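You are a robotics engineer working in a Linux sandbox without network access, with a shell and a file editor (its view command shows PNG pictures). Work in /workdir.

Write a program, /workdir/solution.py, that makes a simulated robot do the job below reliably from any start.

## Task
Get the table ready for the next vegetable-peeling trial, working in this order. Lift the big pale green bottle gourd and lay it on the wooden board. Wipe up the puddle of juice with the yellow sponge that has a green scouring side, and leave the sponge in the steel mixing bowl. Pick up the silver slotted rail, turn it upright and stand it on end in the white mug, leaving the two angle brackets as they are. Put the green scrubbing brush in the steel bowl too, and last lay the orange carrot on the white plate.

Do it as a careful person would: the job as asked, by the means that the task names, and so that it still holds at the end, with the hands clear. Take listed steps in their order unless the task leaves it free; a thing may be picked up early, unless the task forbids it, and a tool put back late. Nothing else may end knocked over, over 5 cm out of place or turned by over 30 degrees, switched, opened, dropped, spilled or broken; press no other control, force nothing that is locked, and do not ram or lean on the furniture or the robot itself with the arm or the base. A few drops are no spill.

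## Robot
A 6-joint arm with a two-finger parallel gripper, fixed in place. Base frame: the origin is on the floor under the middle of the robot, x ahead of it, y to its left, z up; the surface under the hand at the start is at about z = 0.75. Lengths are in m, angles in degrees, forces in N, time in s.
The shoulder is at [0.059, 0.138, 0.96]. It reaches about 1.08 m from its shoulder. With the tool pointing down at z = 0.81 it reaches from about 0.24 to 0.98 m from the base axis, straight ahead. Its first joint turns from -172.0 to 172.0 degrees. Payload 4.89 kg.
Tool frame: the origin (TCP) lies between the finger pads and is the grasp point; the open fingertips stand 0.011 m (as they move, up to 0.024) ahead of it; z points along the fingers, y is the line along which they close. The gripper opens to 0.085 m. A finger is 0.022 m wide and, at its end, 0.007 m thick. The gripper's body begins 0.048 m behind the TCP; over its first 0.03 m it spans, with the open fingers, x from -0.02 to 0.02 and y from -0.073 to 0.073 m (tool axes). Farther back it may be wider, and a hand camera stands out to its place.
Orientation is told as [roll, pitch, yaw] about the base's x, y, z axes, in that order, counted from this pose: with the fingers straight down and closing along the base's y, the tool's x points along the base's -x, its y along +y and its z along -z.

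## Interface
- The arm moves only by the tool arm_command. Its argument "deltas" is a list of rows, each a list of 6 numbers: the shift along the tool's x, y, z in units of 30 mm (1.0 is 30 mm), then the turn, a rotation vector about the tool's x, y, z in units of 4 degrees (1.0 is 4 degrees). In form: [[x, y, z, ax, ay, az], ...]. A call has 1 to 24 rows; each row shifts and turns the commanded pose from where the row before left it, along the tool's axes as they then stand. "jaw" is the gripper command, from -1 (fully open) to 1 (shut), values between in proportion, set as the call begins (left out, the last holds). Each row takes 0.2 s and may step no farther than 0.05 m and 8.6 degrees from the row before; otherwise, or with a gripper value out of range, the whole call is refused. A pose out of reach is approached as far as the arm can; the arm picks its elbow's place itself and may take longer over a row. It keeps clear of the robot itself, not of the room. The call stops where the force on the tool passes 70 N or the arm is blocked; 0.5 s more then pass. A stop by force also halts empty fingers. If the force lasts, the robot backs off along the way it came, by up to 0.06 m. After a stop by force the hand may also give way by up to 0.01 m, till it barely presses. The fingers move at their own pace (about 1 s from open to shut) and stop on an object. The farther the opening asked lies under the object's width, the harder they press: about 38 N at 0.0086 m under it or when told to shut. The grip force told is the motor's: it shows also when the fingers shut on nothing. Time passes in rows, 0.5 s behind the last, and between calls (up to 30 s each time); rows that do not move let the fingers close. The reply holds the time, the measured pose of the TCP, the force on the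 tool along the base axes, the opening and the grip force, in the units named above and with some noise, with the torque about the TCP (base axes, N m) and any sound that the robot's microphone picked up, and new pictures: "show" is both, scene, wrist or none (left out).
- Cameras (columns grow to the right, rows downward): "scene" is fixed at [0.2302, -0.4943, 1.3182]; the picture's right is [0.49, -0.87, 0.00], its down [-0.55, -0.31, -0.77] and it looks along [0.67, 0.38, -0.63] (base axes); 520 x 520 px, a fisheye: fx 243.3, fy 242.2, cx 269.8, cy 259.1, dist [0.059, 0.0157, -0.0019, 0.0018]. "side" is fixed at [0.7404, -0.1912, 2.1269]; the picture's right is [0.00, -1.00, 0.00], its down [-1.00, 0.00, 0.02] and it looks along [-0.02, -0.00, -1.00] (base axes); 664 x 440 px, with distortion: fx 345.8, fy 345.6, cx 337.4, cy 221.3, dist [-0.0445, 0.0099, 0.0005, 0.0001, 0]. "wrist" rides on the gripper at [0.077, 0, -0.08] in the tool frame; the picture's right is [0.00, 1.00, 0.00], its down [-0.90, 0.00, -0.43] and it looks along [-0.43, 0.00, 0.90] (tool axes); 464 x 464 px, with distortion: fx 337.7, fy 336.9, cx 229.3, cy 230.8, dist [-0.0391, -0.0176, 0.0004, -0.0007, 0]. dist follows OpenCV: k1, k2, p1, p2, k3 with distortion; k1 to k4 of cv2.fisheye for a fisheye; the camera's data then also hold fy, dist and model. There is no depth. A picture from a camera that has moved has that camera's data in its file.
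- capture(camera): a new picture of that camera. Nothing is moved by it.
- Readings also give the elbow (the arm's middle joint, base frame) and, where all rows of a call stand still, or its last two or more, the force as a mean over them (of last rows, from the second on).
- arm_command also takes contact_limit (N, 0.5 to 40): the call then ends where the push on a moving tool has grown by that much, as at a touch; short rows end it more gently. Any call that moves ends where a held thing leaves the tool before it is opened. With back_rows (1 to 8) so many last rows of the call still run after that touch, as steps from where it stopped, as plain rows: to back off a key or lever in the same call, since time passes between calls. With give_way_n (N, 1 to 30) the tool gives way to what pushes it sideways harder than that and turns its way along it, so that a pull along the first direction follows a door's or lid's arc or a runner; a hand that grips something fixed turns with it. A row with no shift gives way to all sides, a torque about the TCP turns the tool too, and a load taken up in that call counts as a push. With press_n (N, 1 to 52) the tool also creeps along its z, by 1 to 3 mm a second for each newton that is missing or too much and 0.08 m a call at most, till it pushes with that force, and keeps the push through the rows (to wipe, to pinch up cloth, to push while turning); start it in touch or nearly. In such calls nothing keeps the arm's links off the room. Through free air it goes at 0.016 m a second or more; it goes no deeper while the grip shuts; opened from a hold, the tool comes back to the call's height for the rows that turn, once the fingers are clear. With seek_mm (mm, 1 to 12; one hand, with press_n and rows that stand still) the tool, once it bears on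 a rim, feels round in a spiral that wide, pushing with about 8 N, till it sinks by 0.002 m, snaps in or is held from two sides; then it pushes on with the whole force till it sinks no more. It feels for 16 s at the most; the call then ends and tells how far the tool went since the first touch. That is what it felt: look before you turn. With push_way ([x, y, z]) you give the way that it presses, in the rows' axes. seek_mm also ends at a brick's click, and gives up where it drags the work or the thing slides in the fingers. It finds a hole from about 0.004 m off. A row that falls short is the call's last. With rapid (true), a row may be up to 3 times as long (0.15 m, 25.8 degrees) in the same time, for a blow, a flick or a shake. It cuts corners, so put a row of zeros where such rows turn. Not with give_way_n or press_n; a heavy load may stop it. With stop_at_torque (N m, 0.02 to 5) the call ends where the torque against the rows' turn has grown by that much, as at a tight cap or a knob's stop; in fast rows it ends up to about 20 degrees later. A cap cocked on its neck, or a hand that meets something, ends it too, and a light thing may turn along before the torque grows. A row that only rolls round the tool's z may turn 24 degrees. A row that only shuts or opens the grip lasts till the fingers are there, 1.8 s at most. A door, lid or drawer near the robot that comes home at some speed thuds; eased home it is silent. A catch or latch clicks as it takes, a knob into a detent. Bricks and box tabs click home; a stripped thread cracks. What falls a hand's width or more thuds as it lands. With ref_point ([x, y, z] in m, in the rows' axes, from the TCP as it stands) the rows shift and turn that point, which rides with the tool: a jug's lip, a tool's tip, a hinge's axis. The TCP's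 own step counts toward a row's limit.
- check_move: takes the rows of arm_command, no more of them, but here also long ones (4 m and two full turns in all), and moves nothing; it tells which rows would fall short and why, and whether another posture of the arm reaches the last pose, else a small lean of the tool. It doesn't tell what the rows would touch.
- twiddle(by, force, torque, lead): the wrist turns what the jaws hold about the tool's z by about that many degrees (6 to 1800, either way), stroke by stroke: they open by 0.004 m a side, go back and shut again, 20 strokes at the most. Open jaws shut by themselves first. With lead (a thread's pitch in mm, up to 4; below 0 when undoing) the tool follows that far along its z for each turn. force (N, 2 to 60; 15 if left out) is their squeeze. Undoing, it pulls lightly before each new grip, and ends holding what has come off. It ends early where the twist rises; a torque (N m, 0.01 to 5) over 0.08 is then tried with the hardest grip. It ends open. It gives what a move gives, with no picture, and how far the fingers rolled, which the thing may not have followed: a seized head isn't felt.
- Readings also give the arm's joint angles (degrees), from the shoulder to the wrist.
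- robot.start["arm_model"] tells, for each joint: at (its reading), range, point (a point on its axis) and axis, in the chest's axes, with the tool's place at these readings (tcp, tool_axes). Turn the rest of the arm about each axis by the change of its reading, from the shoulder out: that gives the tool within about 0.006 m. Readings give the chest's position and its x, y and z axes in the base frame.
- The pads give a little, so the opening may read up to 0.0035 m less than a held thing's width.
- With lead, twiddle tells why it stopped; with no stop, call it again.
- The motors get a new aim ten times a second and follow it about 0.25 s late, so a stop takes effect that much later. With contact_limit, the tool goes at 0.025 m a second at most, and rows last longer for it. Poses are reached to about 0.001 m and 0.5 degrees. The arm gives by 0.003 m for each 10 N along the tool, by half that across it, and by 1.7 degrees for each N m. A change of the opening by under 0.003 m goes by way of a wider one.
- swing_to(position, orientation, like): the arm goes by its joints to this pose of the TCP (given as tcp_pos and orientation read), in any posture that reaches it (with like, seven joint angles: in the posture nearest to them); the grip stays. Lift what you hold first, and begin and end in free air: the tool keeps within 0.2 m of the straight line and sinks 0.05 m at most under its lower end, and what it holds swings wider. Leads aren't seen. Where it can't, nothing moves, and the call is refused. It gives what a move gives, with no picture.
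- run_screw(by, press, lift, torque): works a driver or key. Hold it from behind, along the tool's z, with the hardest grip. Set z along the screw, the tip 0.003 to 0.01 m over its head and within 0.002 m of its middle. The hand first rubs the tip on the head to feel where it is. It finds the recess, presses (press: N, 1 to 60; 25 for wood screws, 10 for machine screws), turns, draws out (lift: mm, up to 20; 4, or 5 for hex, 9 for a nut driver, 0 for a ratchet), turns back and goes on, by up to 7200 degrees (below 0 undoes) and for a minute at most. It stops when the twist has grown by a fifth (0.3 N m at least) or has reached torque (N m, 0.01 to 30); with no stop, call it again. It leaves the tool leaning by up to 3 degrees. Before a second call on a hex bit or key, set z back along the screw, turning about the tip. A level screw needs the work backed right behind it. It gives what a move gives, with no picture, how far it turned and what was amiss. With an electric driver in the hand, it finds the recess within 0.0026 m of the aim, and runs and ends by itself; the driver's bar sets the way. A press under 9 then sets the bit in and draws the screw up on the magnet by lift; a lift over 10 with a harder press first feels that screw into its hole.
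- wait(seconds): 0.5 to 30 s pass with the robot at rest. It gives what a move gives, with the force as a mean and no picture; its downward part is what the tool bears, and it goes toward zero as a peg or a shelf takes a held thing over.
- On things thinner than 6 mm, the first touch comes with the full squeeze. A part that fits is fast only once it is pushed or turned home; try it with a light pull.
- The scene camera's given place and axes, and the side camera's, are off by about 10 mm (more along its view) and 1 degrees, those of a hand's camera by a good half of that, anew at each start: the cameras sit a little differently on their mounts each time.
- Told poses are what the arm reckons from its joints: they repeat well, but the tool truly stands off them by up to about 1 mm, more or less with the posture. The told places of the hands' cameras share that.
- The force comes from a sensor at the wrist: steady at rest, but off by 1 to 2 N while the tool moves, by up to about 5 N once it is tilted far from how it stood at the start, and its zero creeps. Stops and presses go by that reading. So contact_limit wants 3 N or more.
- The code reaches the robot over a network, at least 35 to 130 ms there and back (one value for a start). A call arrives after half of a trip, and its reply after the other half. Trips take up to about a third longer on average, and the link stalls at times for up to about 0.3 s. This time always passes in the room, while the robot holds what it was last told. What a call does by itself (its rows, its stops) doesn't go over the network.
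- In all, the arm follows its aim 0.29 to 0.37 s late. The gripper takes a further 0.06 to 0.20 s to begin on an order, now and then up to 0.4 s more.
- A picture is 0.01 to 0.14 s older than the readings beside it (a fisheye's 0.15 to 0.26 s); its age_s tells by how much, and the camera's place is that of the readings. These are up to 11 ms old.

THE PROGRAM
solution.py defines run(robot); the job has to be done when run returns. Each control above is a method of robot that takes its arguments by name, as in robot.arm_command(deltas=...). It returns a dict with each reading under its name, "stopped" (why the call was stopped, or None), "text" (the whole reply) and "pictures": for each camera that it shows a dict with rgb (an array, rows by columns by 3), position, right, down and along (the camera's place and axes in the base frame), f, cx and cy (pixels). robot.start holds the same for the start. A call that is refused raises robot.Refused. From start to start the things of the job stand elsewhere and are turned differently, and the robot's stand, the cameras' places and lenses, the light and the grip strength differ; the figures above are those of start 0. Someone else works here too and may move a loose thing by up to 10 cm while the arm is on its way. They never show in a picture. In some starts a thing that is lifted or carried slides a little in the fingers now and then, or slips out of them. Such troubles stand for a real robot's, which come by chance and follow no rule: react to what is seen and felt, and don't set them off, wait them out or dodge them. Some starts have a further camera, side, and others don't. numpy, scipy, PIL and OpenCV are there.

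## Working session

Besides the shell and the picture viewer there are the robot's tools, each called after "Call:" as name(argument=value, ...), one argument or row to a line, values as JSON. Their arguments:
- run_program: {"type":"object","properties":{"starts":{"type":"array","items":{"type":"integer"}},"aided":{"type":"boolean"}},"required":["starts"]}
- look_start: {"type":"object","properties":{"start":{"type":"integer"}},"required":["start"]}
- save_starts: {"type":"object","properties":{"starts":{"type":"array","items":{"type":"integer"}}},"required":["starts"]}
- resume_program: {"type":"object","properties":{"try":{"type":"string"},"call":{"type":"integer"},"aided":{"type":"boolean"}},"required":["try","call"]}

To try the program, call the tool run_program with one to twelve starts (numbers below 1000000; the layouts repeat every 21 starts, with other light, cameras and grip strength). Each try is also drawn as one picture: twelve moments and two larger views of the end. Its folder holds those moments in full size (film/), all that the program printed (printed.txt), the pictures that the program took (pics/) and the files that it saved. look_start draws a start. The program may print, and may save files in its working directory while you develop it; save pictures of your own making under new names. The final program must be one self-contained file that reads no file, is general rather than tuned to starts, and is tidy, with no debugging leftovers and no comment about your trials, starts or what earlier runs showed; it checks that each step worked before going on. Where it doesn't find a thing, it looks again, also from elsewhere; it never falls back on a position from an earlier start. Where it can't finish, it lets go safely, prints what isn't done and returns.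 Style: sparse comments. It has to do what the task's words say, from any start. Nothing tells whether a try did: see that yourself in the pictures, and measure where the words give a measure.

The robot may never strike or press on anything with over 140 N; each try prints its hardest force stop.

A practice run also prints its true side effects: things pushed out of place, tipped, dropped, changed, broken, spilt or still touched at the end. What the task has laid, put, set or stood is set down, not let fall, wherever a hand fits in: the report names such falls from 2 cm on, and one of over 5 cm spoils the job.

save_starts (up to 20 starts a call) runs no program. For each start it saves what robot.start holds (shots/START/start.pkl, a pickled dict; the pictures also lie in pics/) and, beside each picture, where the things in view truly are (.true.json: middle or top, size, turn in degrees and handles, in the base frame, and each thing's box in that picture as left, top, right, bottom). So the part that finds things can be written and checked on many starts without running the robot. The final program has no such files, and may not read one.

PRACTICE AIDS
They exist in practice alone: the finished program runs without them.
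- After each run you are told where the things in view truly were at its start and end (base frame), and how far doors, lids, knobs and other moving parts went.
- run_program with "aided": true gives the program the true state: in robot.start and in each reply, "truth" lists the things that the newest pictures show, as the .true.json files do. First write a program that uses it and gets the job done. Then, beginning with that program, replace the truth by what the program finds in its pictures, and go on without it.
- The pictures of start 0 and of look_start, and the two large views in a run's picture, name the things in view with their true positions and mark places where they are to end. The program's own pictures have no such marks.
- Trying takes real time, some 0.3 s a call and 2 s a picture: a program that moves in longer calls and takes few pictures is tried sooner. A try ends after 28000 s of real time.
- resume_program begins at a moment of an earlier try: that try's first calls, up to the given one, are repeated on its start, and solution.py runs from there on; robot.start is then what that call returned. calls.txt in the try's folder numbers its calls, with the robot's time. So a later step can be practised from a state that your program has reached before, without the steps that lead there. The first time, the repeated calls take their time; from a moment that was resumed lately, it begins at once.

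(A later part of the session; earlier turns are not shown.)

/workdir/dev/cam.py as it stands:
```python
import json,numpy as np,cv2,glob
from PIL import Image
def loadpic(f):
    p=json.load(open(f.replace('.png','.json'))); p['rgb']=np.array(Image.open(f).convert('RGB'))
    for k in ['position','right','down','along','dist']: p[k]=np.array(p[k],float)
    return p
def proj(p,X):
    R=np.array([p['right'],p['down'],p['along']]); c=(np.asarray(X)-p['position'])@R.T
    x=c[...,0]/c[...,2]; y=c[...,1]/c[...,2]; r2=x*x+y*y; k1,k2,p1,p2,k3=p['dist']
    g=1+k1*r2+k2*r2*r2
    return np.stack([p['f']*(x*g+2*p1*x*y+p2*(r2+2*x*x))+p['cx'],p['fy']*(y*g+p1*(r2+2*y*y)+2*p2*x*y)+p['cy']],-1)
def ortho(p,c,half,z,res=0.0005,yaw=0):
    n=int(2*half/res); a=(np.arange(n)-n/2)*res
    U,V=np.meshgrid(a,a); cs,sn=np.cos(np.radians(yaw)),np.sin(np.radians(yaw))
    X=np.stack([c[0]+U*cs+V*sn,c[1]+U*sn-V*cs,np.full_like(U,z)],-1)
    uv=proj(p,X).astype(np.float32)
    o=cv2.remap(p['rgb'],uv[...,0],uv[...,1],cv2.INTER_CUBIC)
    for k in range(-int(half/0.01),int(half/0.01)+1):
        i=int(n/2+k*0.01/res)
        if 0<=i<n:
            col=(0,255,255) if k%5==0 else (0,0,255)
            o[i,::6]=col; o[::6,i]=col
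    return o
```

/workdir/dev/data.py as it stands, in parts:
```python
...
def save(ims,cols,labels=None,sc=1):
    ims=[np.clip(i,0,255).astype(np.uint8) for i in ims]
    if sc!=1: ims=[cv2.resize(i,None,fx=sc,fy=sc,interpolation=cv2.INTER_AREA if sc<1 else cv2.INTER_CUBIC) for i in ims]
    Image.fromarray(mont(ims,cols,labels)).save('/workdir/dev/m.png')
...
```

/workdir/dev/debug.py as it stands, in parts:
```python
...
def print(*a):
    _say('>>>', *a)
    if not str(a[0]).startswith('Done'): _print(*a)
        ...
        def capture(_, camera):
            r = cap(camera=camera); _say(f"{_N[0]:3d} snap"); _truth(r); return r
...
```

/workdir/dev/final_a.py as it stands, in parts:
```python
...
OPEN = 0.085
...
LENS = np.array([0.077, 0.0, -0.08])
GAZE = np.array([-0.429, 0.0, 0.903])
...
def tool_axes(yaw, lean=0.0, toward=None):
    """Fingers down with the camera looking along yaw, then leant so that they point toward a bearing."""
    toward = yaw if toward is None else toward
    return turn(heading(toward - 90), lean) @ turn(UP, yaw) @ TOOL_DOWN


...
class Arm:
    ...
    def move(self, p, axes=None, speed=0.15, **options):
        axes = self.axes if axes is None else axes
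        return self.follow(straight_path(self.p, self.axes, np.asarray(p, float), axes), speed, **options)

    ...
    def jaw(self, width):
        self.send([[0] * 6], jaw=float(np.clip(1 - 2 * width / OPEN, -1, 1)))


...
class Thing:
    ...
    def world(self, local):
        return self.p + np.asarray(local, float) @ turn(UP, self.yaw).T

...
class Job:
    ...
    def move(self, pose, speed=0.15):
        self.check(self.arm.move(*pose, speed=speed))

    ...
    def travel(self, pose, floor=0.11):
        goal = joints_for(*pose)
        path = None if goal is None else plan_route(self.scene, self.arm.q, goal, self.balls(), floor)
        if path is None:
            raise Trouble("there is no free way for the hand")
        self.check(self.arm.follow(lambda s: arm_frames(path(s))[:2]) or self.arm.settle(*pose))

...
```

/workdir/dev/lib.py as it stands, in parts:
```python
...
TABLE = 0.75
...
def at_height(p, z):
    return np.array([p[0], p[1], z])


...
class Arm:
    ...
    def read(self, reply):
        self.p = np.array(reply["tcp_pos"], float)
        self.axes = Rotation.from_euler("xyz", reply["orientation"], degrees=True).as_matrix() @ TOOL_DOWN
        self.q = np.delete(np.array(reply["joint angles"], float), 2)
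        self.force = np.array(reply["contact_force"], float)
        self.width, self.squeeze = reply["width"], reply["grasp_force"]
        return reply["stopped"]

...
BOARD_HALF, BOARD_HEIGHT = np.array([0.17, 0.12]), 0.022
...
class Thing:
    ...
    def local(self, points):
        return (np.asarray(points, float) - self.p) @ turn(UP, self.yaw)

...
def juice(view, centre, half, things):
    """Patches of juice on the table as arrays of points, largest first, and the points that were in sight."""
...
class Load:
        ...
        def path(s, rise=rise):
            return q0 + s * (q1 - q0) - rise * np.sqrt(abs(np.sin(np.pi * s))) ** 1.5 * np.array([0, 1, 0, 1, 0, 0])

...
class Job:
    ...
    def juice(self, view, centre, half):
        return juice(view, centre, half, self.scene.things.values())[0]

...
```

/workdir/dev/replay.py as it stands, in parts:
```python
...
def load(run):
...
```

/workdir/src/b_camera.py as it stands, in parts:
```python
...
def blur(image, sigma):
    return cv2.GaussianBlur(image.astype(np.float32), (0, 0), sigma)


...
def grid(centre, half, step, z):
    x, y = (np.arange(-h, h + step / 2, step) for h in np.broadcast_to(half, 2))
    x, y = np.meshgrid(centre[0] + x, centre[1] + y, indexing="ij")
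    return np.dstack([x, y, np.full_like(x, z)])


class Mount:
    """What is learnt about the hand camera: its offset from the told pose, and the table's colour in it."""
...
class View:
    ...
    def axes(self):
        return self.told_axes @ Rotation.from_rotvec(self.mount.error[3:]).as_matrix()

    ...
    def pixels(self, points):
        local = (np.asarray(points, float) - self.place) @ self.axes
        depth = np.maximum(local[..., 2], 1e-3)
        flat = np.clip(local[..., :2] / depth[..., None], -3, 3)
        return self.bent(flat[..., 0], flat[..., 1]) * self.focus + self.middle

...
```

View /workdir/runs/020_start114/film.png

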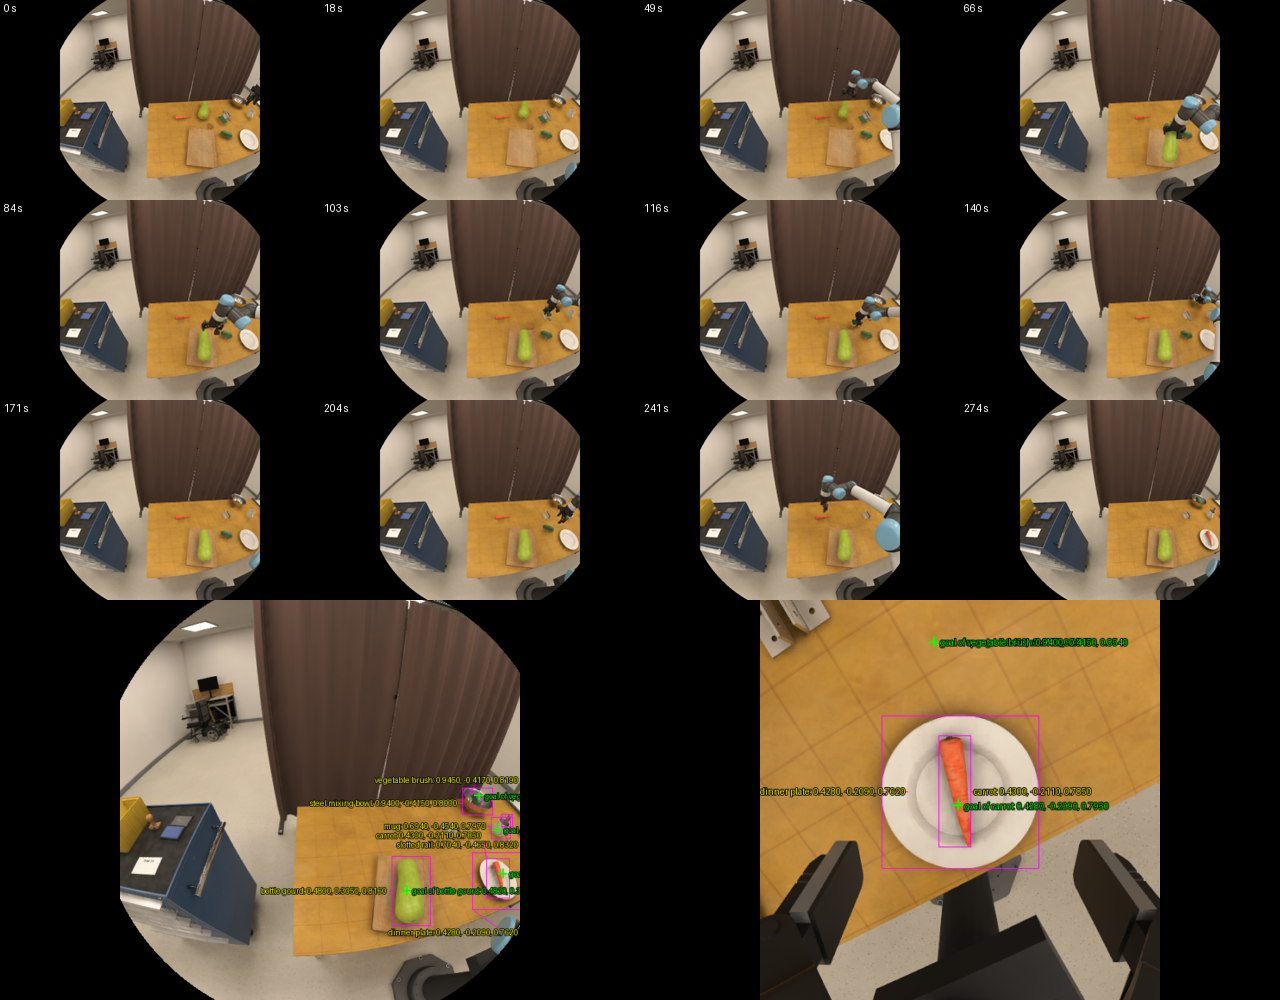

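```bash
cd /workdir/dev; cat > wet.py <<'EOF'
# before/after crops of the puddle for unaided runs: python3 wet.py RUN
from data import *
import sys,os
ims=[];lab=[]
for d in sorted(glob.glob(f'/workdir/runs/{sys.argv[1]}_start*')):
    fs=sorted(glob.glob(d+'/pics/*_wrist.png'))[11:]
    P=[loadpic(f) for f in fs]
    def aim(p):
        o=np.array(p['position']); a=np.array(p['along']); return o+a*(TABLE-o[2])/a[2], (TABLE-o[2])/a[2]
    k=[i for i,p in enumerate(P) if abs(aim(p)[1]-0.34)<0.008 and i>=3][0]
    c=aim(P[k])[0]
    after=[i for i in range(k+3,min(len(P),k+10)) if abs(np.linalg.norm(np.array(P[i]['position'])-c)-0.3)<0.012][-1]
    for i,tag in ((k,'before'),(after,'after')):
        v=View(P[i],Mount(),np.zeros(3),np.eye(3),0.085)
        pts=grid(c,0.085,0.00085,TABLE)[::-1,::-1]
        ims.append(cv2.remap(P[i]['rgb'],v.pixels(pts).astype(np.float32),None,cv2.INTER_LINEAR)); lab.append(d.split('start')[-1]+' '+tag)
save(ims,8,lab)
EOF
python3 wet.py 020
```

```text
(no output)
```

View /workdir/dev/m.png

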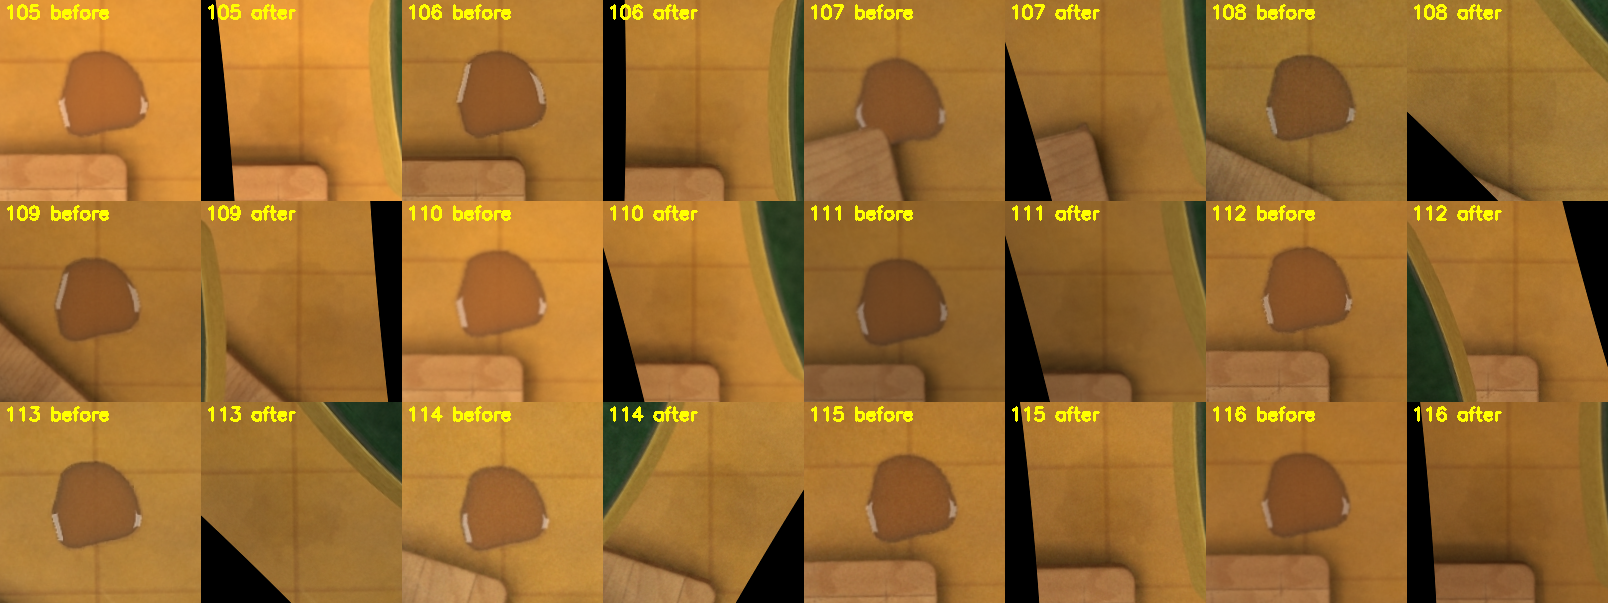

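```bash
cd /workdir/dev; cat > wet2.py <<'EOF'
from data import *
import sys,os,re
ims=[];lab=[]
for run in sys.argv[1:]:
    d=f'/workdir/runs/{run}'
    T={int(l.split()[0]):float(l.split()[1]) for l in open(d+'/calls.txt') if l[0].isdigit()}
    fs=sorted(glob.glob(d+'/pics/*_wrist.png'))[11:]
    P=[loadpic(f) for f in fs]
    def aim(p):
        o=np.array(p['position']); a=np.array(p['along']); return o+a*(TABLE-o[2])/a[2], (TABLE-o[2])/a[2]
    k=[i for i,p in enumerate(P) if abs(aim(p)[1]-0.34)<0.008 and i>=3][0]
    c=aim(P[k])[0]; row=[]
    for i in range(k,len(P)):
        v=View(P[i],Mount(),np.zeros(3),np.eye(3),0.085); u=v.pixels(c)
        if not (30<u[0]<434 and 30<u[1]<330) or (c-v.place)@v.axes[:,2]<0.1: continue
        pts=grid(c,0.085,0.00085,TABLE)[::-1,::-1]
        im=blur(cv2.remap(P[i]['rgb'],v.pixels(pts).astype(np.float32),None,cv2.INTER_LINEAR),1.2)
        g=np.log(im[...,1]+6); g=128+(g-np.median(g[30:150,30:170]))*900
        row.append((np.dstack([g]*3),f"{run[-3:]} #{os.path.basename(fs[i])[:3]}"))
    row=(row+[(np.zeros_like(row[0][0]),'')]*6)[:6]
    ims+=[r[0] for r in row]; lab+=[r[1] for r in row]
save(ims,6,lab,1.2)
EOF
python3 wet2.py 020_start105 020_start111 020_start114 020_start116
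```

```text
(no output)
```

View /workdir/dev/m.png

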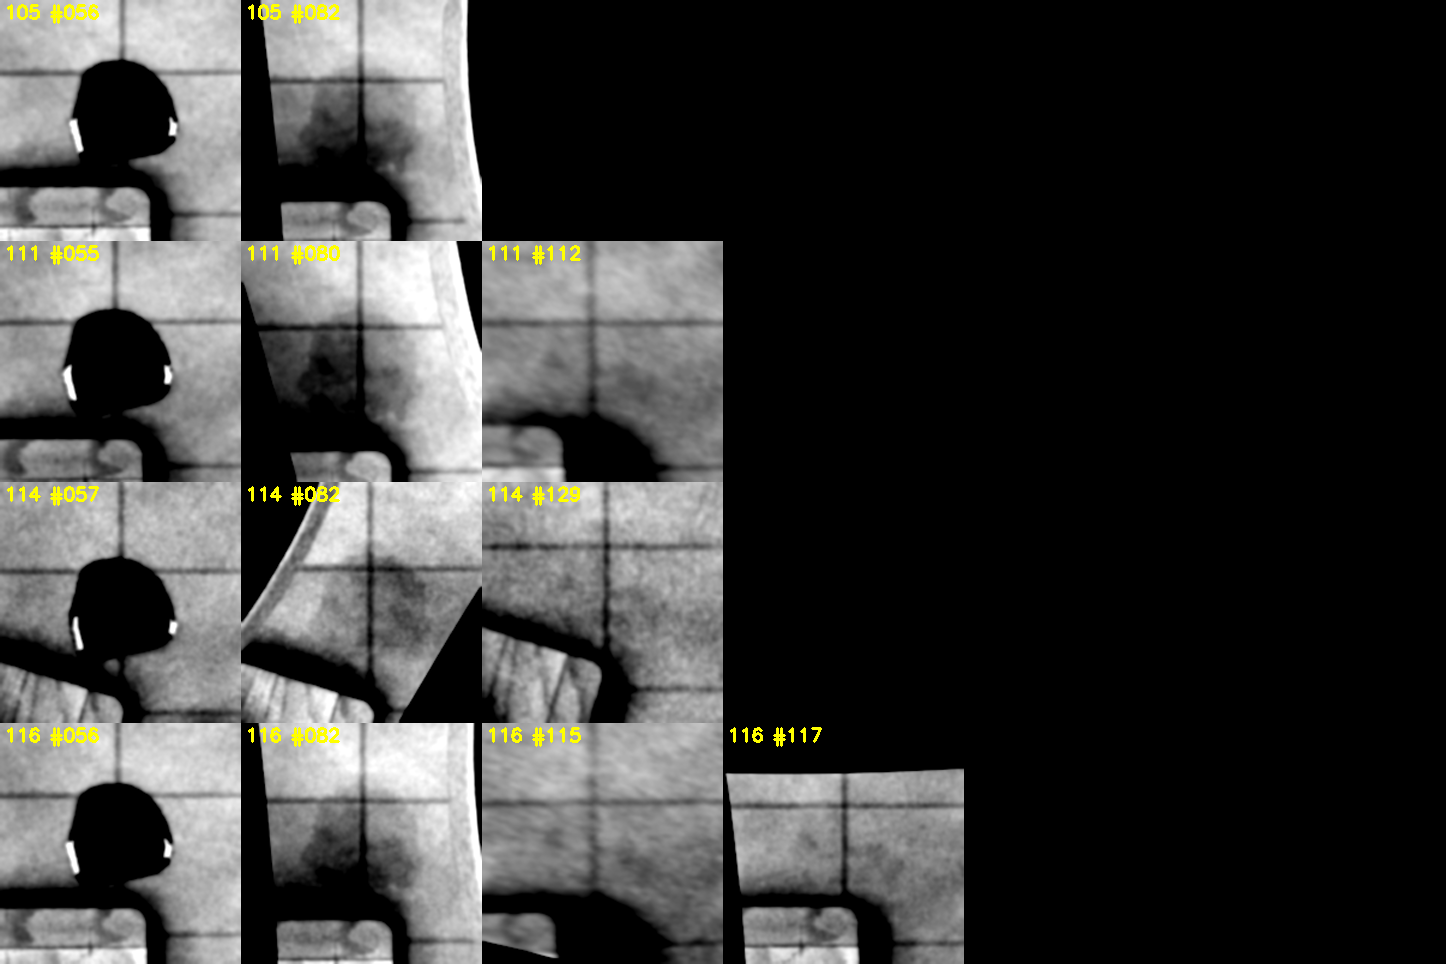

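Call:
run_program(
  starts=[117,118,119,120,121,122,123,124,125,245,380,4217],
)

```text
start 117: the program ran to its end; ended at 259 s after 132 calls; force stops 0; side effects: none; picture: runs/021_start117/film.png
truly, at the start (base frame, m): bottle gourd middle [0.818, 0.102, 0.794], turned -29.0 degrees; board top [0.45, 0.25, 0.772], turned -90.0 degrees; sponge middle [0.681, -0.07, 0.766]; steel mixing bowl middle [0.844, -0.451, 0.8], turned 1.0 degrees; slotted rail middle [0.719, -0.178, 0.76], turned -90.0 degrees; mug middle [0.65, -0.368, 0.797], turned -90.0 degrees; vegetable brush middle [0.455, -0.078, 0.782], turned -153.0 degrees; carrot middle [0.745, 0.525, 0.766], turned 92.0 degrees; dinner plate middle [0.47, -0.344, 0.762], turned -7.0 degrees; wooden board middle [0.45, 0.25, 0.761], turned -90.0 degrees
truly, at the end (base frame, m): bottle gourd middle [0.45, 0.253, 0.816], turned -90.0 degrees; sponge middle [0.847, -0.45, 0.772]; steel mixing bowl middle [0.844, -0.451, 0.8], turned 1.0 degrees; slotted rail middle [0.647, -0.354, 0.832], turned -40.0 degrees; mug middle [0.65, -0.368, 0.797], turned -90.0 degrees; vegetable brush middle [0.847, -0.456, 0.819], turned -80.0 degrees; carrot middle [0.474, -0.342, 0.785], turned 41.0 degrees; dinner plate middle [0.47, -0.344, 0.762], turned -7.0 degrees
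Done: finding the things.
Done: gourd on the board.
Done: puddle wiped up.
Done: sponge in the bowl.
Done: rail upright in the mug.
Done: brush in the bowl.
Done: carrot on the plate.

start 118: the program ran to its end; ended at 278 s after 131 calls; force stops 0; side effects: none; picture: runs/021_start118/film.png
truly, at the start (base frame, m): bottle gourd middle [0.918, 0.151, 0.794], turned -29.0 degrees; board top [0.55, 0.3, 0.772], turned -90.0 degrees; sponge middle [0.64, -0.015, 0.766]; steel mixing bowl middle [0.996, -0.396, 0.8], turned 122.0 degrees; slotted rail middle [0.819, -0.128, 0.76], turned -90.0 degrees; mug middle [0.73, -0.421, 0.797], turned 110.0 degrees; vegetable brush middle [0.391, 0.058, 0.782], turned 0.0 degrees; carrot middle [0.898, 0.492, 0.766], turned -36.0 degrees; dinner plate middle [0.477, -0.263, 0.762], turned 110.0 degrees; wooden board middle [0.55, 0.3, 0.761], turned -90.0 degrees
truly, at the end (base frame, m): bottle gourd middle [0.55, 0.297, 0.816], turned -89.0 degrees; board top [0.55, 0.3, 0.772], turned -90.0 degrees; sponge middle [0.988, -0.394, 0.771]; steel mixing bowl middle [0.989, -0.393, 0.8], turned 122.0 degrees; slotted rail middle [0.733, -0.441, 0.832], turned 137.0 degrees; mug middle [0.73, -0.421, 0.797], turned 110.0 degrees; vegetable brush middle [0.996, -0.395, 0.819], turned 139.0 degrees; carrot middle [0.474, -0.264, 0.785], turned -178.0 degrees; dinner plate middle [0.477, -0.263, 0.762], turned 110.0 degrees
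Done: finding the things.
Done: gourd on the board.
Done: puddle wiped up.
Done: sponge in the bowl.
Done: rail upright in the mug.
Done: brush in the bowl.
Done: carrot on the plate.

start 119: the program ran to its end; ended at 275 s after 130 calls; force stops 0; side effects: sponge was let fall 2 cm into its place; picture: runs/021_start119/film.png
truly, at the start (base frame, m): bottle gourd middle [0.968, 0.101, 0.794], turned -29.0 degrees; board top [0.6, 0.25, 0.772], turned -90.0 degrees; sponge middle [0.706, -0.016, 0.766]; steel mixing bowl middle [1.022, -0.43, 0.8], turned 168.0 degrees; slotted rail middle [0.869, -0.178, 0.76], turned -90.0 degrees; mug middle [0.823, -0.362, 0.797], turned 81.0 degrees; vegetable brush middle [0.441, -0.1, 0.782], turned -34.0 degrees; carrot middle [0.807, 0.616, 0.766], turned 59.0 degrees; dinner plate middle [0.561, -0.359, 0.762], turned -33.0 degrees; wooden board middle [0.6, 0.25, 0.761], turned -90.0 degrees
truly, at the end (base frame, m): bottle gourd middle [0.598, 0.246, 0.816], turned -91.0 degrees; board top [0.6, 0.25, 0.772], turned -90.0 degrees; sponge middle [1.024, -0.431, 0.772]; steel mixing bowl middle [1.022, -0.43, 0.8], turned 168.0 degrees; slotted rail middle [0.819, -0.376, 0.832], turned 13.0 degrees; mug middle [0.823, -0.362, 0.797], turned 81.0 degrees; vegetable brush middle [1.015, -0.427, 0.819], turned -179.0 degrees; carrot middle [0.563, -0.364, 0.785], turned -39.0 degrees; dinner plate middle [0.561, -0.359, 0.762], turned -33.0 degrees
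Done: finding the things.
Done: gourd on the board.
Done: puddle wiped up.
Done: sponge in the bowl.
Done: rail upright in the mug.
Done: brush in the bowl.
Done: carrot on the plate.

start 120: the program ran to its end; ended at 243 s after 128 calls; force stops 0; side effects: none; picture: runs/021_start120/film.png
truly, at the start (base frame, m): bottle gourd middle [0.768, 0.052, 0.794], turned -29.0 degrees; board top [0.4, 0.2, 0.772], turned -90.0 degrees; sponge middle [0.54, -0.182, 0.766]; steel mixing bowl middle [0.793, -0.584, 0.8], turned -89.0 degrees; slotted rail middle [0.669, -0.228, 0.76], turned -90.0 degrees; mug middle [0.624, -0.442, 0.797], turned -84.0 degrees; vegetable brush middle [0.422, -0.065, 0.782], turned 122.0 degrees; carrot middle [0.71, 0.262, 0.766], turned -132.0 degrees; dinner plate middle [0.395, -0.55, 0.762], turned 158.0 degrees
truly, at the end (base frame, m): bottle gourd middle [0.4, 0.196, 0.816], turned -90.0 degrees; board top [0.4, 0.2, 0.772], turned -90.0 degrees; sponge middle [0.795, -0.586, 0.772]; steel mixing bowl middle [0.793, -0.584, 0.8], turned -89.0 degrees; slotted rail middle [0.619, -0.426, 0.832], turned -47.0 degrees; mug middle [0.624, -0.442, 0.797], turned -84.0 degrees; vegetable brush middle [0.787, -0.58, 0.819], turned -20.0 degrees; carrot middle [0.39, -0.54, 0.781], turned 120.0 degrees; dinner plate middle [0.395, -0.55, 0.762], turned 158.0 degrees
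Done: finding the things.
Done: gourd on the board.
Done: puddle wiped up.
Done: sponge in the bowl.
Done: rail upright in the mug.
Done: brush in the bowl.
Done: carrot on the plate.

start 121: the program ran to its end; ended at 265 s after 138 calls; force stops 0; side effects: none; picture: runs/021_start121/film.png
truly, at the start (base frame, m): bottle gourd middle [0.818, 0.101, 0.794], turned -29.0 degrees; board top [0.45, 0.25, 0.772], turned -90.0 degrees; sponge middle [0.549, -0.12, 0.766]; steel mixing bowl middle [0.904, -0.416, 0.8], turned 176.0 degrees; slotted rail middle [0.719, -0.178, 0.76], turned -90.0 degrees; mug middle [0.662, -0.544, 0.797], turned -136.0 degrees; vegetable brush middle [0.315, 0.007, 0.782], turned 153.0 degrees; carrot middle [0.938, 0.46, 0.766], turned 1.0 degrees; dinner plate middle [0.361, -0.261, 0.762], turned -106.0 degrees
truly, at the end (base frame, m): bottle gourd middle [0.45, 0.246, 0.816], turned -89.0 degrees; board top [0.45, 0.25, 0.772], turned -90.0 degrees; sponge middle [0.905, -0.415, 0.772]; steel mixing bowl middle [0.904, -0.416, 0.8], turned 176.0 degrees; slotted rail middle [0.672, -0.533, 0.832], turned -50.0 degrees; mug middle [0.662, -0.544, 0.797], turned -136.0 degrees; vegetable brush middle [0.897, -0.417, 0.819], turned 20.0 degrees; carrot middle [0.36, -0.247, 0.779], turned -117.0 degrees; dinner plate middle [0.361, -0.262, 0.762], turned -106.0 degrees
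Done: finding the things.
Done: gourd on the board.
Done: puddle wiped up.
Done: sponge in the bowl.
Done: rail upright in the mug.
Done: brush in the bowl.
Done: carrot on the plate.

start 122: the program ran to its end; ended at 307 s after 158 calls; force stops 0; side effects: none; picture: runs/021_start122/film.png
truly, at the start (base frame, m): bottle gourd middle [0.918, 0.102, 0.794], turned -29.0 degrees; board top [0.55, 0.25, 0.772], turned -90.0 degrees; sponge middle [0.697, -0.021, 0.766]; steel mixing bowl middle [0.988, -0.429, 0.8], turned 94.0 degrees; slotted rail middle [0.819, -0.178, 0.76], turned -90.0 degrees; mug middle [0.748, -0.358, 0.797], turned 40.0 degrees; vegetable brush middle [0.376, -0.012, 0.782], turned 73.0 degrees; carrot middle [0.73, 0.572, 0.766], turned 155.0 degrees; dinner plate middle [0.472, -0.431, 0.762], turned -66.0 degrees; wooden board middle [0.55, 0.25, 0.761], turned -90.0 degrees
truly, at the end (base frame, m): bottle gourd middle [0.549, 0.246, 0.816], turned -89.0 degrees; board top [0.55, 0.25, 0.772], turned -90.0 degrees; sponge middle [0.984, -0.427, 0.771]; steel mixing bowl middle [0.985, -0.428, 0.8], turned 94.0 degrees; slotted rail middle [0.732, -0.372, 0.832], turned 142.0 degrees; mug middle [0.748, -0.358, 0.797], turned 40.0 degrees; vegetable brush middle [0.987, -0.432, 0.819], turned 1.0 degrees; carrot middle [0.479, -0.427, 0.783], turned 41.0 degrees; dinner plate middle [0.472, -0.431, 0.762], turned -66.0 degrees
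Done: finding the things.
Done: gourd on the board.
Done: puddle wiped up.
Done: sponge in the bowl.
Done: rail upright in the mug.
Trouble: the brush slipped out of the fingers.
Done: brush in the bowl.
Done: carrot on the plate.

start 123: the program ran to its end; ended at 290 s after 143 calls; force stops 0; side effects: none; picture: runs/021_start123/film.png
truly, at the start (base frame, m): bottle gourd middle [0.918, 0.051, 0.794], turned -29.0 degrees; board top [0.561, 0.193, 0.772], turned -85.0 degrees; sponge middle [0.653, -0.114, 0.766]; steel mixing bowl middle [0.942, -0.476, 0.8], turned -78.0 degrees; slotted rail middle [0.819, -0.228, 0.76], turned -90.0 degrees; mug middle [0.732, -0.565, 0.797], turned 162.0 degrees; vegetable brush middle [0.483, -0.085, 0.782], turned 152.0 degrees; carrot middle [0.936, 0.354, 0.766], turned -82.0 degrees; dinner plate middle [0.465, -0.41, 0.762], turned -20.0 degrees
truly, at the end (base frame, m): bottle gourd middle [0.559, 0.192, 0.816], turned -85.0 degrees; board top [0.561, 0.193, 0.772], turned -85.0 degrees; sponge middle [0.943, -0.476, 0.773]; steel mixing bowl middle [0.941, -0.474, 0.8], turned -77.0 degrees; slotted rail middle [0.748, -0.566, 0.832], turned 1.0 degrees; mug middle [0.732, -0.565, 0.797], turned 162.0 degrees; vegetable brush middle [0.931, -0.47, 0.819], turned -20.0 degrees; carrot middle [0.46, -0.408, 0.784], turned 161.0 degrees; dinner plate middle [0.465, -0.41, 0.762], turned -20.0 degrees
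Done: finding the things.
Done: gourd on the board.
Done: puddle wiped up.
Done: sponge in the bowl.
Done: rail upright in the mug.
Done: brush in the bowl.
Done: carrot on the plate.

start 124: the program ran to its end; ended at 291 s after 145 calls; force stops 0; side effects: none; picture: runs/021_start124/film.png
truly, at the start (base frame, m): bottle gourd middle [0.868, 0.101, 0.794], turned -29.0 degrees; board top [0.5, 0.25, 0.772], turned -90.0 degrees; sponge middle [0.605, -0.172, 0.766]; steel mixing bowl middle [0.906, -0.484, 0.8], turned 132.0 degrees; slotted rail middle [0.769, -0.178, 0.76], turned -90.0 degrees; mug middle [0.665, -0.424, 0.797], turned 34.0 degrees; vegetable brush middle [0.401, -0.112, 0.782], turned 47.0 degrees; carrot middle [0.769, 0.511, 0.766], turned 74.0 degrees; dinner plate middle [0.44, -0.405, 0.762], turned 11.0 degrees
truly, at the end (base frame, m): bottle gourd middle [0.499, 0.252, 0.816], turned -90.0 degrees; board top [0.5, 0.25, 0.772], turned -90.0 degrees; sponge middle [0.909, -0.486, 0.772]; steel mixing bowl middle [0.906, -0.484, 0.8], turned 132.0 degrees; slotted rail middle [0.646, -0.437, 0.832], turned 134.0 degrees; mug middle [0.665, -0.424, 0.797], turned 34.0 degrees; vegetable brush middle [0.914, -0.488, 0.82], turned 20.0 degrees; carrot middle [0.443, -0.403, 0.785], turned 40.0 degrees; dinner plate middle [0.44, -0.405, 0.762], turned 11.0 degrees
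Done: finding the things.
Done: gourd on the board.
Done: puddle wiped up.
Done: sponge in the bowl.
Done: rail upright in the mug.
Trouble: the fingers did not close on the brush.
Done: brush in the bowl.
Done: carrot on the plate.

start 125: the program ran to its end; ended at 284 s after 144 calls; force stops 0; side effects: none; picture: runs/021_start125/film.png
truly, at the start (base frame, m): bottle gourd middle [0.818, 0.151, 0.794], turned -29.0 degrees; board top [0.45, 0.3, 0.772], turned -90.0 degrees; sponge middle [0.525, -0.067, 0.766]; steel mixing bowl middle [0.896, -0.334, 0.8], turned -170.0 degrees; slotted rail middle [0.719, -0.128, 0.76], turned -90.0 degrees; mug middle [0.603, -0.343, 0.797], turned 47.0 degrees; vegetable brush middle [0.347, 0.019, 0.782], turned -32.0 degrees; carrot middle [0.925, 0.485, 0.766], turned 27.0 degrees; dinner plate middle [0.349, -0.421, 0.762], turned 171.0 degrees; wooden board middle [0.45, 0.3, 0.761], turned -90.0 degrees; angle bracket middle [0.72, -0.097, 0.77], turned -90.0 degrees
truly, at the end (base frame, m): bottle gourd middle [0.448, 0.3, 0.816], turned -90.0 degrees; board top [0.45, 0.3, 0.772], turned -90.0 degrees; sponge middle [0.898, -0.335, 0.772]; steel mixing bowl middle [0.896, -0.334, 0.8], turned -170.0 degrees; slotted rail middle [0.587, -0.36, 0.832], turned -44.0 degrees; mug middle [0.603, -0.343, 0.797], turned 47.0 degrees; vegetable brush middle [0.894, -0.338, 0.82], turned 0.0 degrees; carrot middle [0.346, -0.427, 0.784], turned -119.0 degrees; dinner plate middle [0.349, -0.421, 0.762], turned 171.0 degrees; courgette middle [0.45, -0.745, 0.776], turned -2.0 degrees
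Done: finding the things.
Done: gourd on the board.
Done: puddle wiped up.
Done: sponge in the bowl.
Done: rail upright in the mug.
Trouble: the brush slipped out of the fingers.
Done: brush in the bowl.
Done: carrot on the plate.

start 245: the program ran to its end; ended at 270 s after 133 calls; force stops 0; side effects: none; picture: runs/021_start245/film.png
truly, at the start (base frame, m): bottle gourd middle [0.968, 0.102, 0.794], turned -29.0 degrees; board top [0.6, 0.25, 0.772], turned -90.0 degrees; sponge middle [0.706, -0.016, 0.766]; steel mixing bowl middle [1.022, -0.43, 0.8], turned 168.0 degrees; slotted rail middle [0.869, -0.178, 0.76], turned -90.0 degrees; mug middle [0.823, -0.362, 0.797], turned 81.0 degrees; vegetable brush middle [0.441, -0.1, 0.782], turned -34.0 degrees; carrot middle [0.807, 0.616, 0.766], turned 59.0 degrees; dinner plate middle [0.561, -0.359, 0.762], turned -32.0 degrees
truly, at the end (base frame, m): bottle gourd middle [0.6, 0.251, 0.816], turned -90.0 degrees; board top [0.6, 0.25, 0.772], turned -90.0 degrees; sponge middle [1.023, -0.429, 0.772]; steel mixing bowl middle [1.022, -0.428, 0.8], turned 169.0 degrees; slotted rail middle [0.82, -0.375, 0.832], turned 14.0 degrees; mug middle [0.823, -0.362, 0.797], turned 81.0 degrees; vegetable brush middle [1.018, -0.425, 0.819], turned -179.0 degrees; carrot middle [0.561, -0.36, 0.785], turned -40.0 degrees; dinner plate middle [0.561, -0.359, 0.762], turned -32.0 degrees
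Done: finding the things.
Done: gourd on the board.
Done: puddle wiped up.
Done: sponge in the bowl.
Done: rail upright in the mug.
Done: brush in the bowl.
Done: carrot on the plate.

start 380: the program ran to its end; ended at 280 s after 138 calls; force stops 0; side effects: none; picture: runs/021_start380/film.png
truly, at the start (base frame, m): bottle gourd middle [0.818, 0.152, 0.794], turned -29.0 degrees; board top [0.445, 0.296, 0.772], turned 104.0 degrees; sponge middle [0.726, -0.017, 0.766]; steel mixing bowl middle [0.884, -0.455, 0.8], turned -20.0 degrees; slotted rail middle [0.719, -0.128, 0.76], turned -90.0 degrees; mug middle [0.609, -0.278, 0.797], turned 130.0 degrees; vegetable brush middle [0.433, -0.055, 0.782], turned -74.0 degrees; carrot middle [0.799, 0.549, 0.766], turned 141.0 degrees; dinner plate middle [0.377, -0.347, 0.762], turned -169.0 degrees; angle bracket middle [0.72, -0.097, 0.77], turned -90.0 degrees; angle bracket middle [0.721, -0.159, 0.77], turned 90.0 degrees
truly, at the end (base frame, m): bottle gourd middle [0.442, 0.297, 0.816], turned -76.0 degrees; board top [0.445, 0.296, 0.772], turned 104.0 degrees; sponge middle [0.887, -0.457, 0.772]; steel mixing bowl middle [0.884, -0.455, 0.8], turned -20.0 degrees; slotted rail middle [0.617, -0.295, 0.832], turned -37.0 degrees; mug middle [0.609, -0.278, 0.797], turned 130.0 degrees; vegetable brush middle [0.888, -0.456, 0.82], turned -160.0 degrees; carrot middle [0.381, -0.349, 0.785], turned -20.0 degrees; dinner plate middle [0.377, -0.347, 0.762], turned -169.0 degrees
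Done: finding the things.
Done: gourd on the board.
Done: puddle wiped up.
Done: sponge in the bowl.
Done: rail upright in the mug.
Done: brush in the bowl.
Done: carrot on the plate.

start 4217: the program ran to its end; ended at 288 s after 139 calls; force stops 0; side effects: none; picture: runs/021_start4217/film.png
truly, at the start (base frame, m): bottle gourd middle [0.918, 0.101, 0.794], turned -29.0 degrees; board top [0.55, 0.25, 0.772], turned -90.0 degrees; sponge middle [0.697, -0.021, 0.766]; steel mixing bowl middle [0.988, -0.429, 0.8], turned 94.0 degrees; slotted rail middle [0.819, -0.178, 0.76], turned -90.0 degrees; mug middle [0.748, -0.359, 0.797], turned 40.0 degrees; vegetable brush middle [0.376, -0.012, 0.782], turned 73.0 degrees; carrot middle [0.73, 0.572, 0.766], turned 155.0 degrees; dinner plate middle [0.472, -0.431, 0.762], turned -66.0 degrees; wooden board middle [0.55, 0.25, 0.761], turned -90.0 degrees
truly, at the end (base frame, m): bottle gourd middle [0.548, 0.252, 0.816], turned -90.0 degrees; board top [0.55, 0.25, 0.772], turned -90.0 degrees; sponge middle [0.978, -0.426, 0.772]; steel mixing bowl middle [0.98, -0.426, 0.8], turned 93.0 degrees; slotted rail middle [0.73, -0.374, 0.832], turned 142.0 degrees; mug middle [0.748, -0.359, 0.797], turned 40.0 degrees; vegetable brush middle [0.991, -0.431, 0.819], turned 120.0 degrees; carrot middle [0.477, -0.429, 0.784], turned 40.0 degrees; dinner plate middle [0.472, -0.431, 0.762], turned -66.0 degrees
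Done: finding the things.
Done: gourd on the board.
Done: puddle wiped up.
Done: sponge in the bowl.
Done: rail upright in the mug.
Done: brush in the bowl.
Done: carrot on the plate.
```

```bash
cd /workdir/dev; md5sum ../solution.py final_a.py ../runs/021_start122/solution.py; python3 wet.py 021; cp m.png m1.png; python3 - <<'EOF'
from data import *
import os
ims=[];lab=[]
for s in (122,124,125):
    d=f'/workdir/runs/021_start{s}'
    fs=sorted(glob.glob(d+'/pics/*_wrist.png'))[-14:-5]
    for f in fs:
        ims.append(loadpic(f)['rgb']); lab.append(f"{s} #{os.path.basename(f)[:3]}")
save(ims,9,lab,0.42)
EOF
```

```text
6297bb7d5ccb688110ddc2417d414bc5  ../solution.py
6297bb7d5ccb688110ddc2417d414bc5  final_a.py
6297bb7d5ccb688110ddc2417d414bc5  ../runs/021_start122/solution.py
```

View /workdir/dev/m1.png

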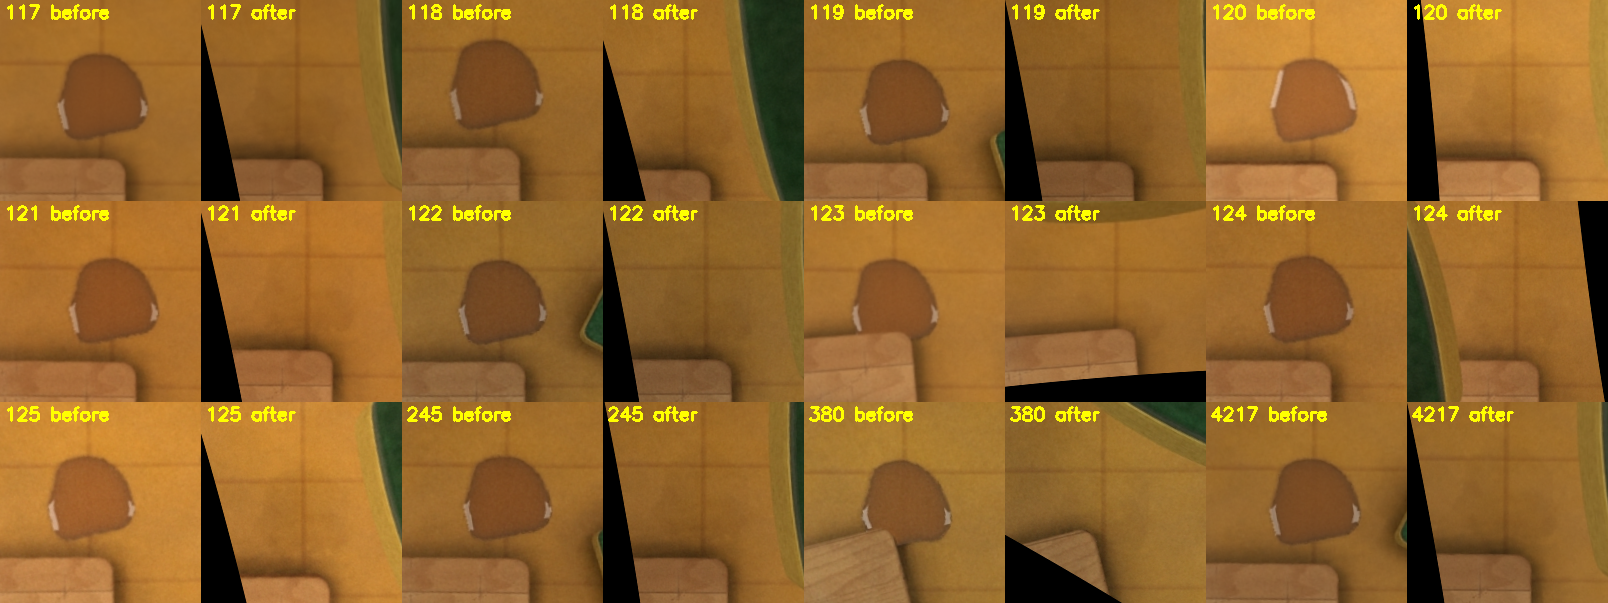

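View /workdir/dev/m.png

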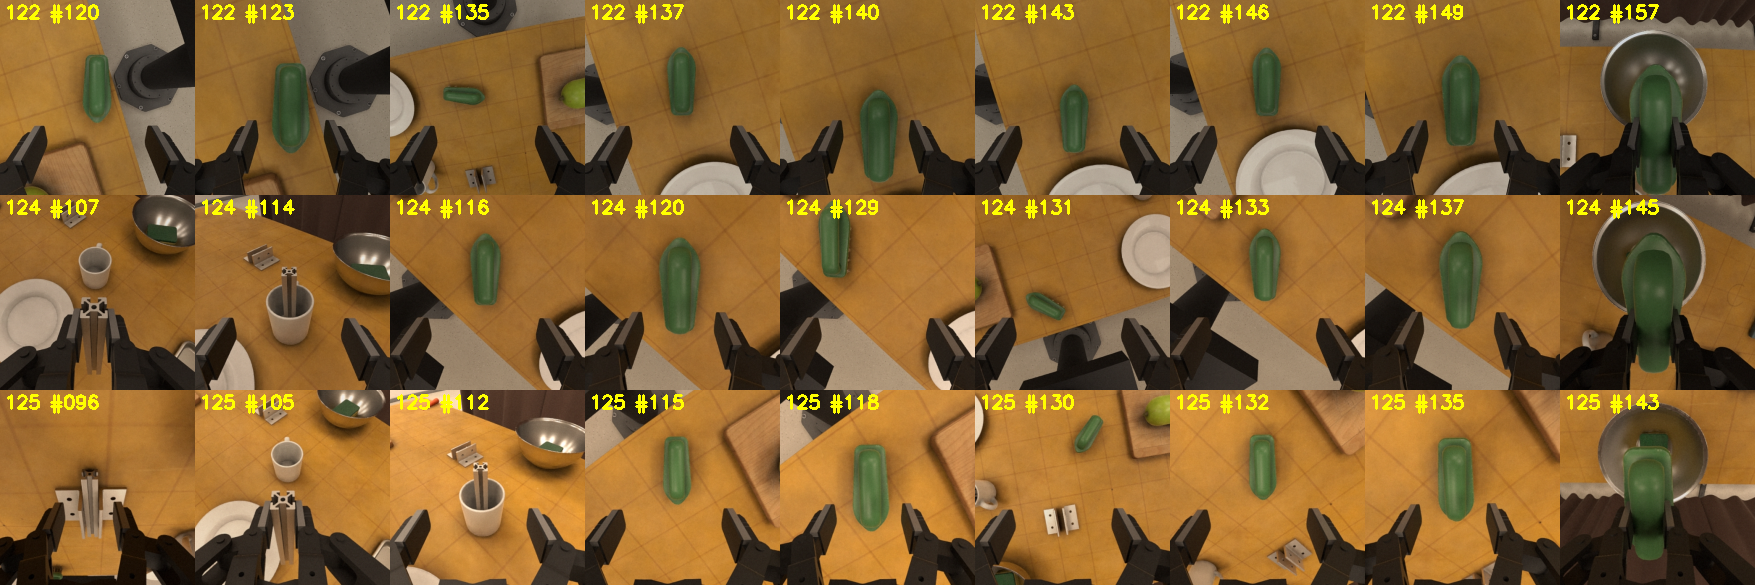

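```bash
cd /workdir/dev; cat > t23.py <<'EOF'
from replay import *
L=pickle.load(open('L.pkl','rb'))
pud=[]
for run,lay in (('017_start32',11),('018_start47',5),('018_start42',0)):
    ns,get=load(run); rail=at_height(L[lay]['rail'][0],0)
    T=open(f'/workdir/runs/{run}/log.txt').read().split('\n')
    k=[i for i,l in enumerate(T) if 'Done: gourd' in l][0]
    n=[int(l.split()[0]) for l in T[k:] if l.endswith('snap')][0]
    v,sc=get(n); P=juice(v,rail+[-.095,.285,TABLE],0.1,sc.things.values())[0][0]
    pud.append(P-rail); print(run,len(P),(P-rail).mean(0).round(4))
for s in range(21):
    b=Thing('board',at_height(L[s]['board'][0],TABLE),L[s]['board'][1]); rail=at_height(L[s]['rail'][0],0)
    out=[]
    for P in pud:
        depth=(BOARD_HALF-np.abs(b.local(P+rail)[:,:2])).min(1)
        out.append(f"{(depth>0).mean()*100:.1f}% (deepest {depth.max()*1000:.0f} mm)")
    if depth.max()>-0.006: print('layout',s,*out)
EOF
python3 t23.py
```

```text
017_start32 1017 [-0.0973  0.2791  0.751 ]
018_start47 1062 [-0.0966  0.2781  0.751 ]
018_start42 1028 [-0.099   0.2797  0.751 ]
layout 2 6.5% (deepest 12 mm) 6.0% (deepest 12 mm) 8.0% (deepest 13 mm)
layout 18 3.5% (deepest 5 mm) 4.3% (deepest 8 mm) 5.6% (deepest 9 mm)
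```

```bash
cd /workdir; tail -2 runs/021_start380/calls.txt; cp dev/final_a.py solution.py; cat >> solution.py <<'EOF'


def run(robot):
    job = Job(robot); arm = job.arm
    board = Thing("board", [0.445, 0.296, TABLE], 104.0)
    axes = tool_axes(104)
    def peek():
        job.travel((np.array([0.622, 0.151, TABLE]) - axes @ (GAZE * 0.3 + LENS), axes)); robot.capture(camera="wrist")
    peek()
    arm.jaw(0.0)
    job.travel((board.world([-0.195, -0.07, 0.2]), axes))
    arm.move(board.world([-0.195, -0.07, 0.032]), axes, speed=0.06)
    arm.move(board.world([-0.13, -0.07, 0.032]), axes, speed=0.03)
    arm.move(board.world([-0.16, -0.07, 0.032]), axes, speed=0.03)
    arm.move(board.world([-0.18, -0.07, 0.2]), axes)
    arm.jaw(OPEN)
    peek()
EOF
```

```text
137 279.0 s capture
138 280.2 s arm_command
```

Call:
resume_program(
  try="021_start380",
  call=72,
  aided=true,
)

```text
start 380: the program ran to its end; ended at 164 s after 11 calls; force stops 0; side effects: sponge was dropped, not set down; sponge was let fall 17 cm into its place; picture: runs/022_start380/film.png
truly, at the start (base frame, m): bottle gourd middle [0.818, 0.152, 0.794], turned -29.0 degrees; board top [0.445, 0.296, 0.772], turned 104.0 degrees; sponge middle [0.726, -0.017, 0.766]; steel mixing bowl middle [0.884, -0.455, 0.8], turned -20.0 degrees; slotted rail middle [0.719, -0.128, 0.76], turned -90.0 degrees; mug middle [0.609, -0.278, 0.797], turned 130.0 degrees; vegetable brush middle [0.433, -0.055, 0.782], turned -74.0 degrees; carrot middle [0.799, 0.549, 0.766], turned 141.0 degrees; dinner plate middle [0.377, -0.347, 0.762], turned -169.0 degrees; angle bracket middle [0.72, -0.097, 0.77], turned -90.0 degrees; angle bracket middle [0.721, -0.159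, 0.77], turned 90.0 degrees
truly, at the end (base frame, m): bottle gourd middle [0.42, 0.336, 0.816], turned -73.0 degrees; board top [0.42, 0.34, 0.772], turned 108.0 degrees; sponge middle [0.56, 0.134, 0.766]; steel mixing bowl middle [0.884, -0.455, 0.8], turned -20.0 degrees; slotted rail middle [0.719, -0.128, 0.76], turned -90.0 degrees; mug middle [0.609, -0.278, 0.797], turned 130.0 degrees; vegetable brush middle [0.433, -0.055, 0.782], turned -74.0 degrees; carrot middle [0.799, 0.549, 0.766], turned 141.0 degrees; dinner plate middle [0.377, -0.347, 0.762], turned -169.0 degrees; angle bracket middle [0.72, -0.097, 0.77], turned -90.0 degrees; angle bracket middle [0.721, -0.159, 0.77], turned 90.0 degrees; wooden board middle [0.42, 0.34, 0.761], turned 108.0 degrees
```

```bash
cd /workdir; cp dev/final_a.py solution.py; md5sum solution.py; sed -n '58,82p' runs/021_start380/calls.txt | tr '\n' ';'; ls runs | tail -2; ls runs/022*/pics | tail -8
```

```text
6297bb7d5ccb688110ddc2417d414bc5  solution.py
58 117.7 s arm_command;59 119.4 s arm_command;60 121.1 s arm_command;61 122.1 s arm_command;62 124.1 s arm_command;63 125.9 s arm_command;64 127.7 s arm_command;65 128.7 s arm_command;66 129.7 s arm_command;67 131.5 s arm_command;68 133.3 s arm_command;69 134.3 s arm_command;70 136.2 s arm_command;71 138.0 s arm_command;72 138.1 s capture;73 144.2 s arm_command;74 144.4 s capture;75 150.8 s arm_command;76 154.5 s arm_command;77 156.1 s arm_command;78 159.2 s arm_command;79 160.2 s arm_command;80 160.4 s capture;81 163.2 s arm_command;82 163.4 s capture;021_start4217
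022_start380
092_wrist.json
092_wrist.png
095_wrist.json
095_wrist.png
106_wrist.json
106_wrist.png
```

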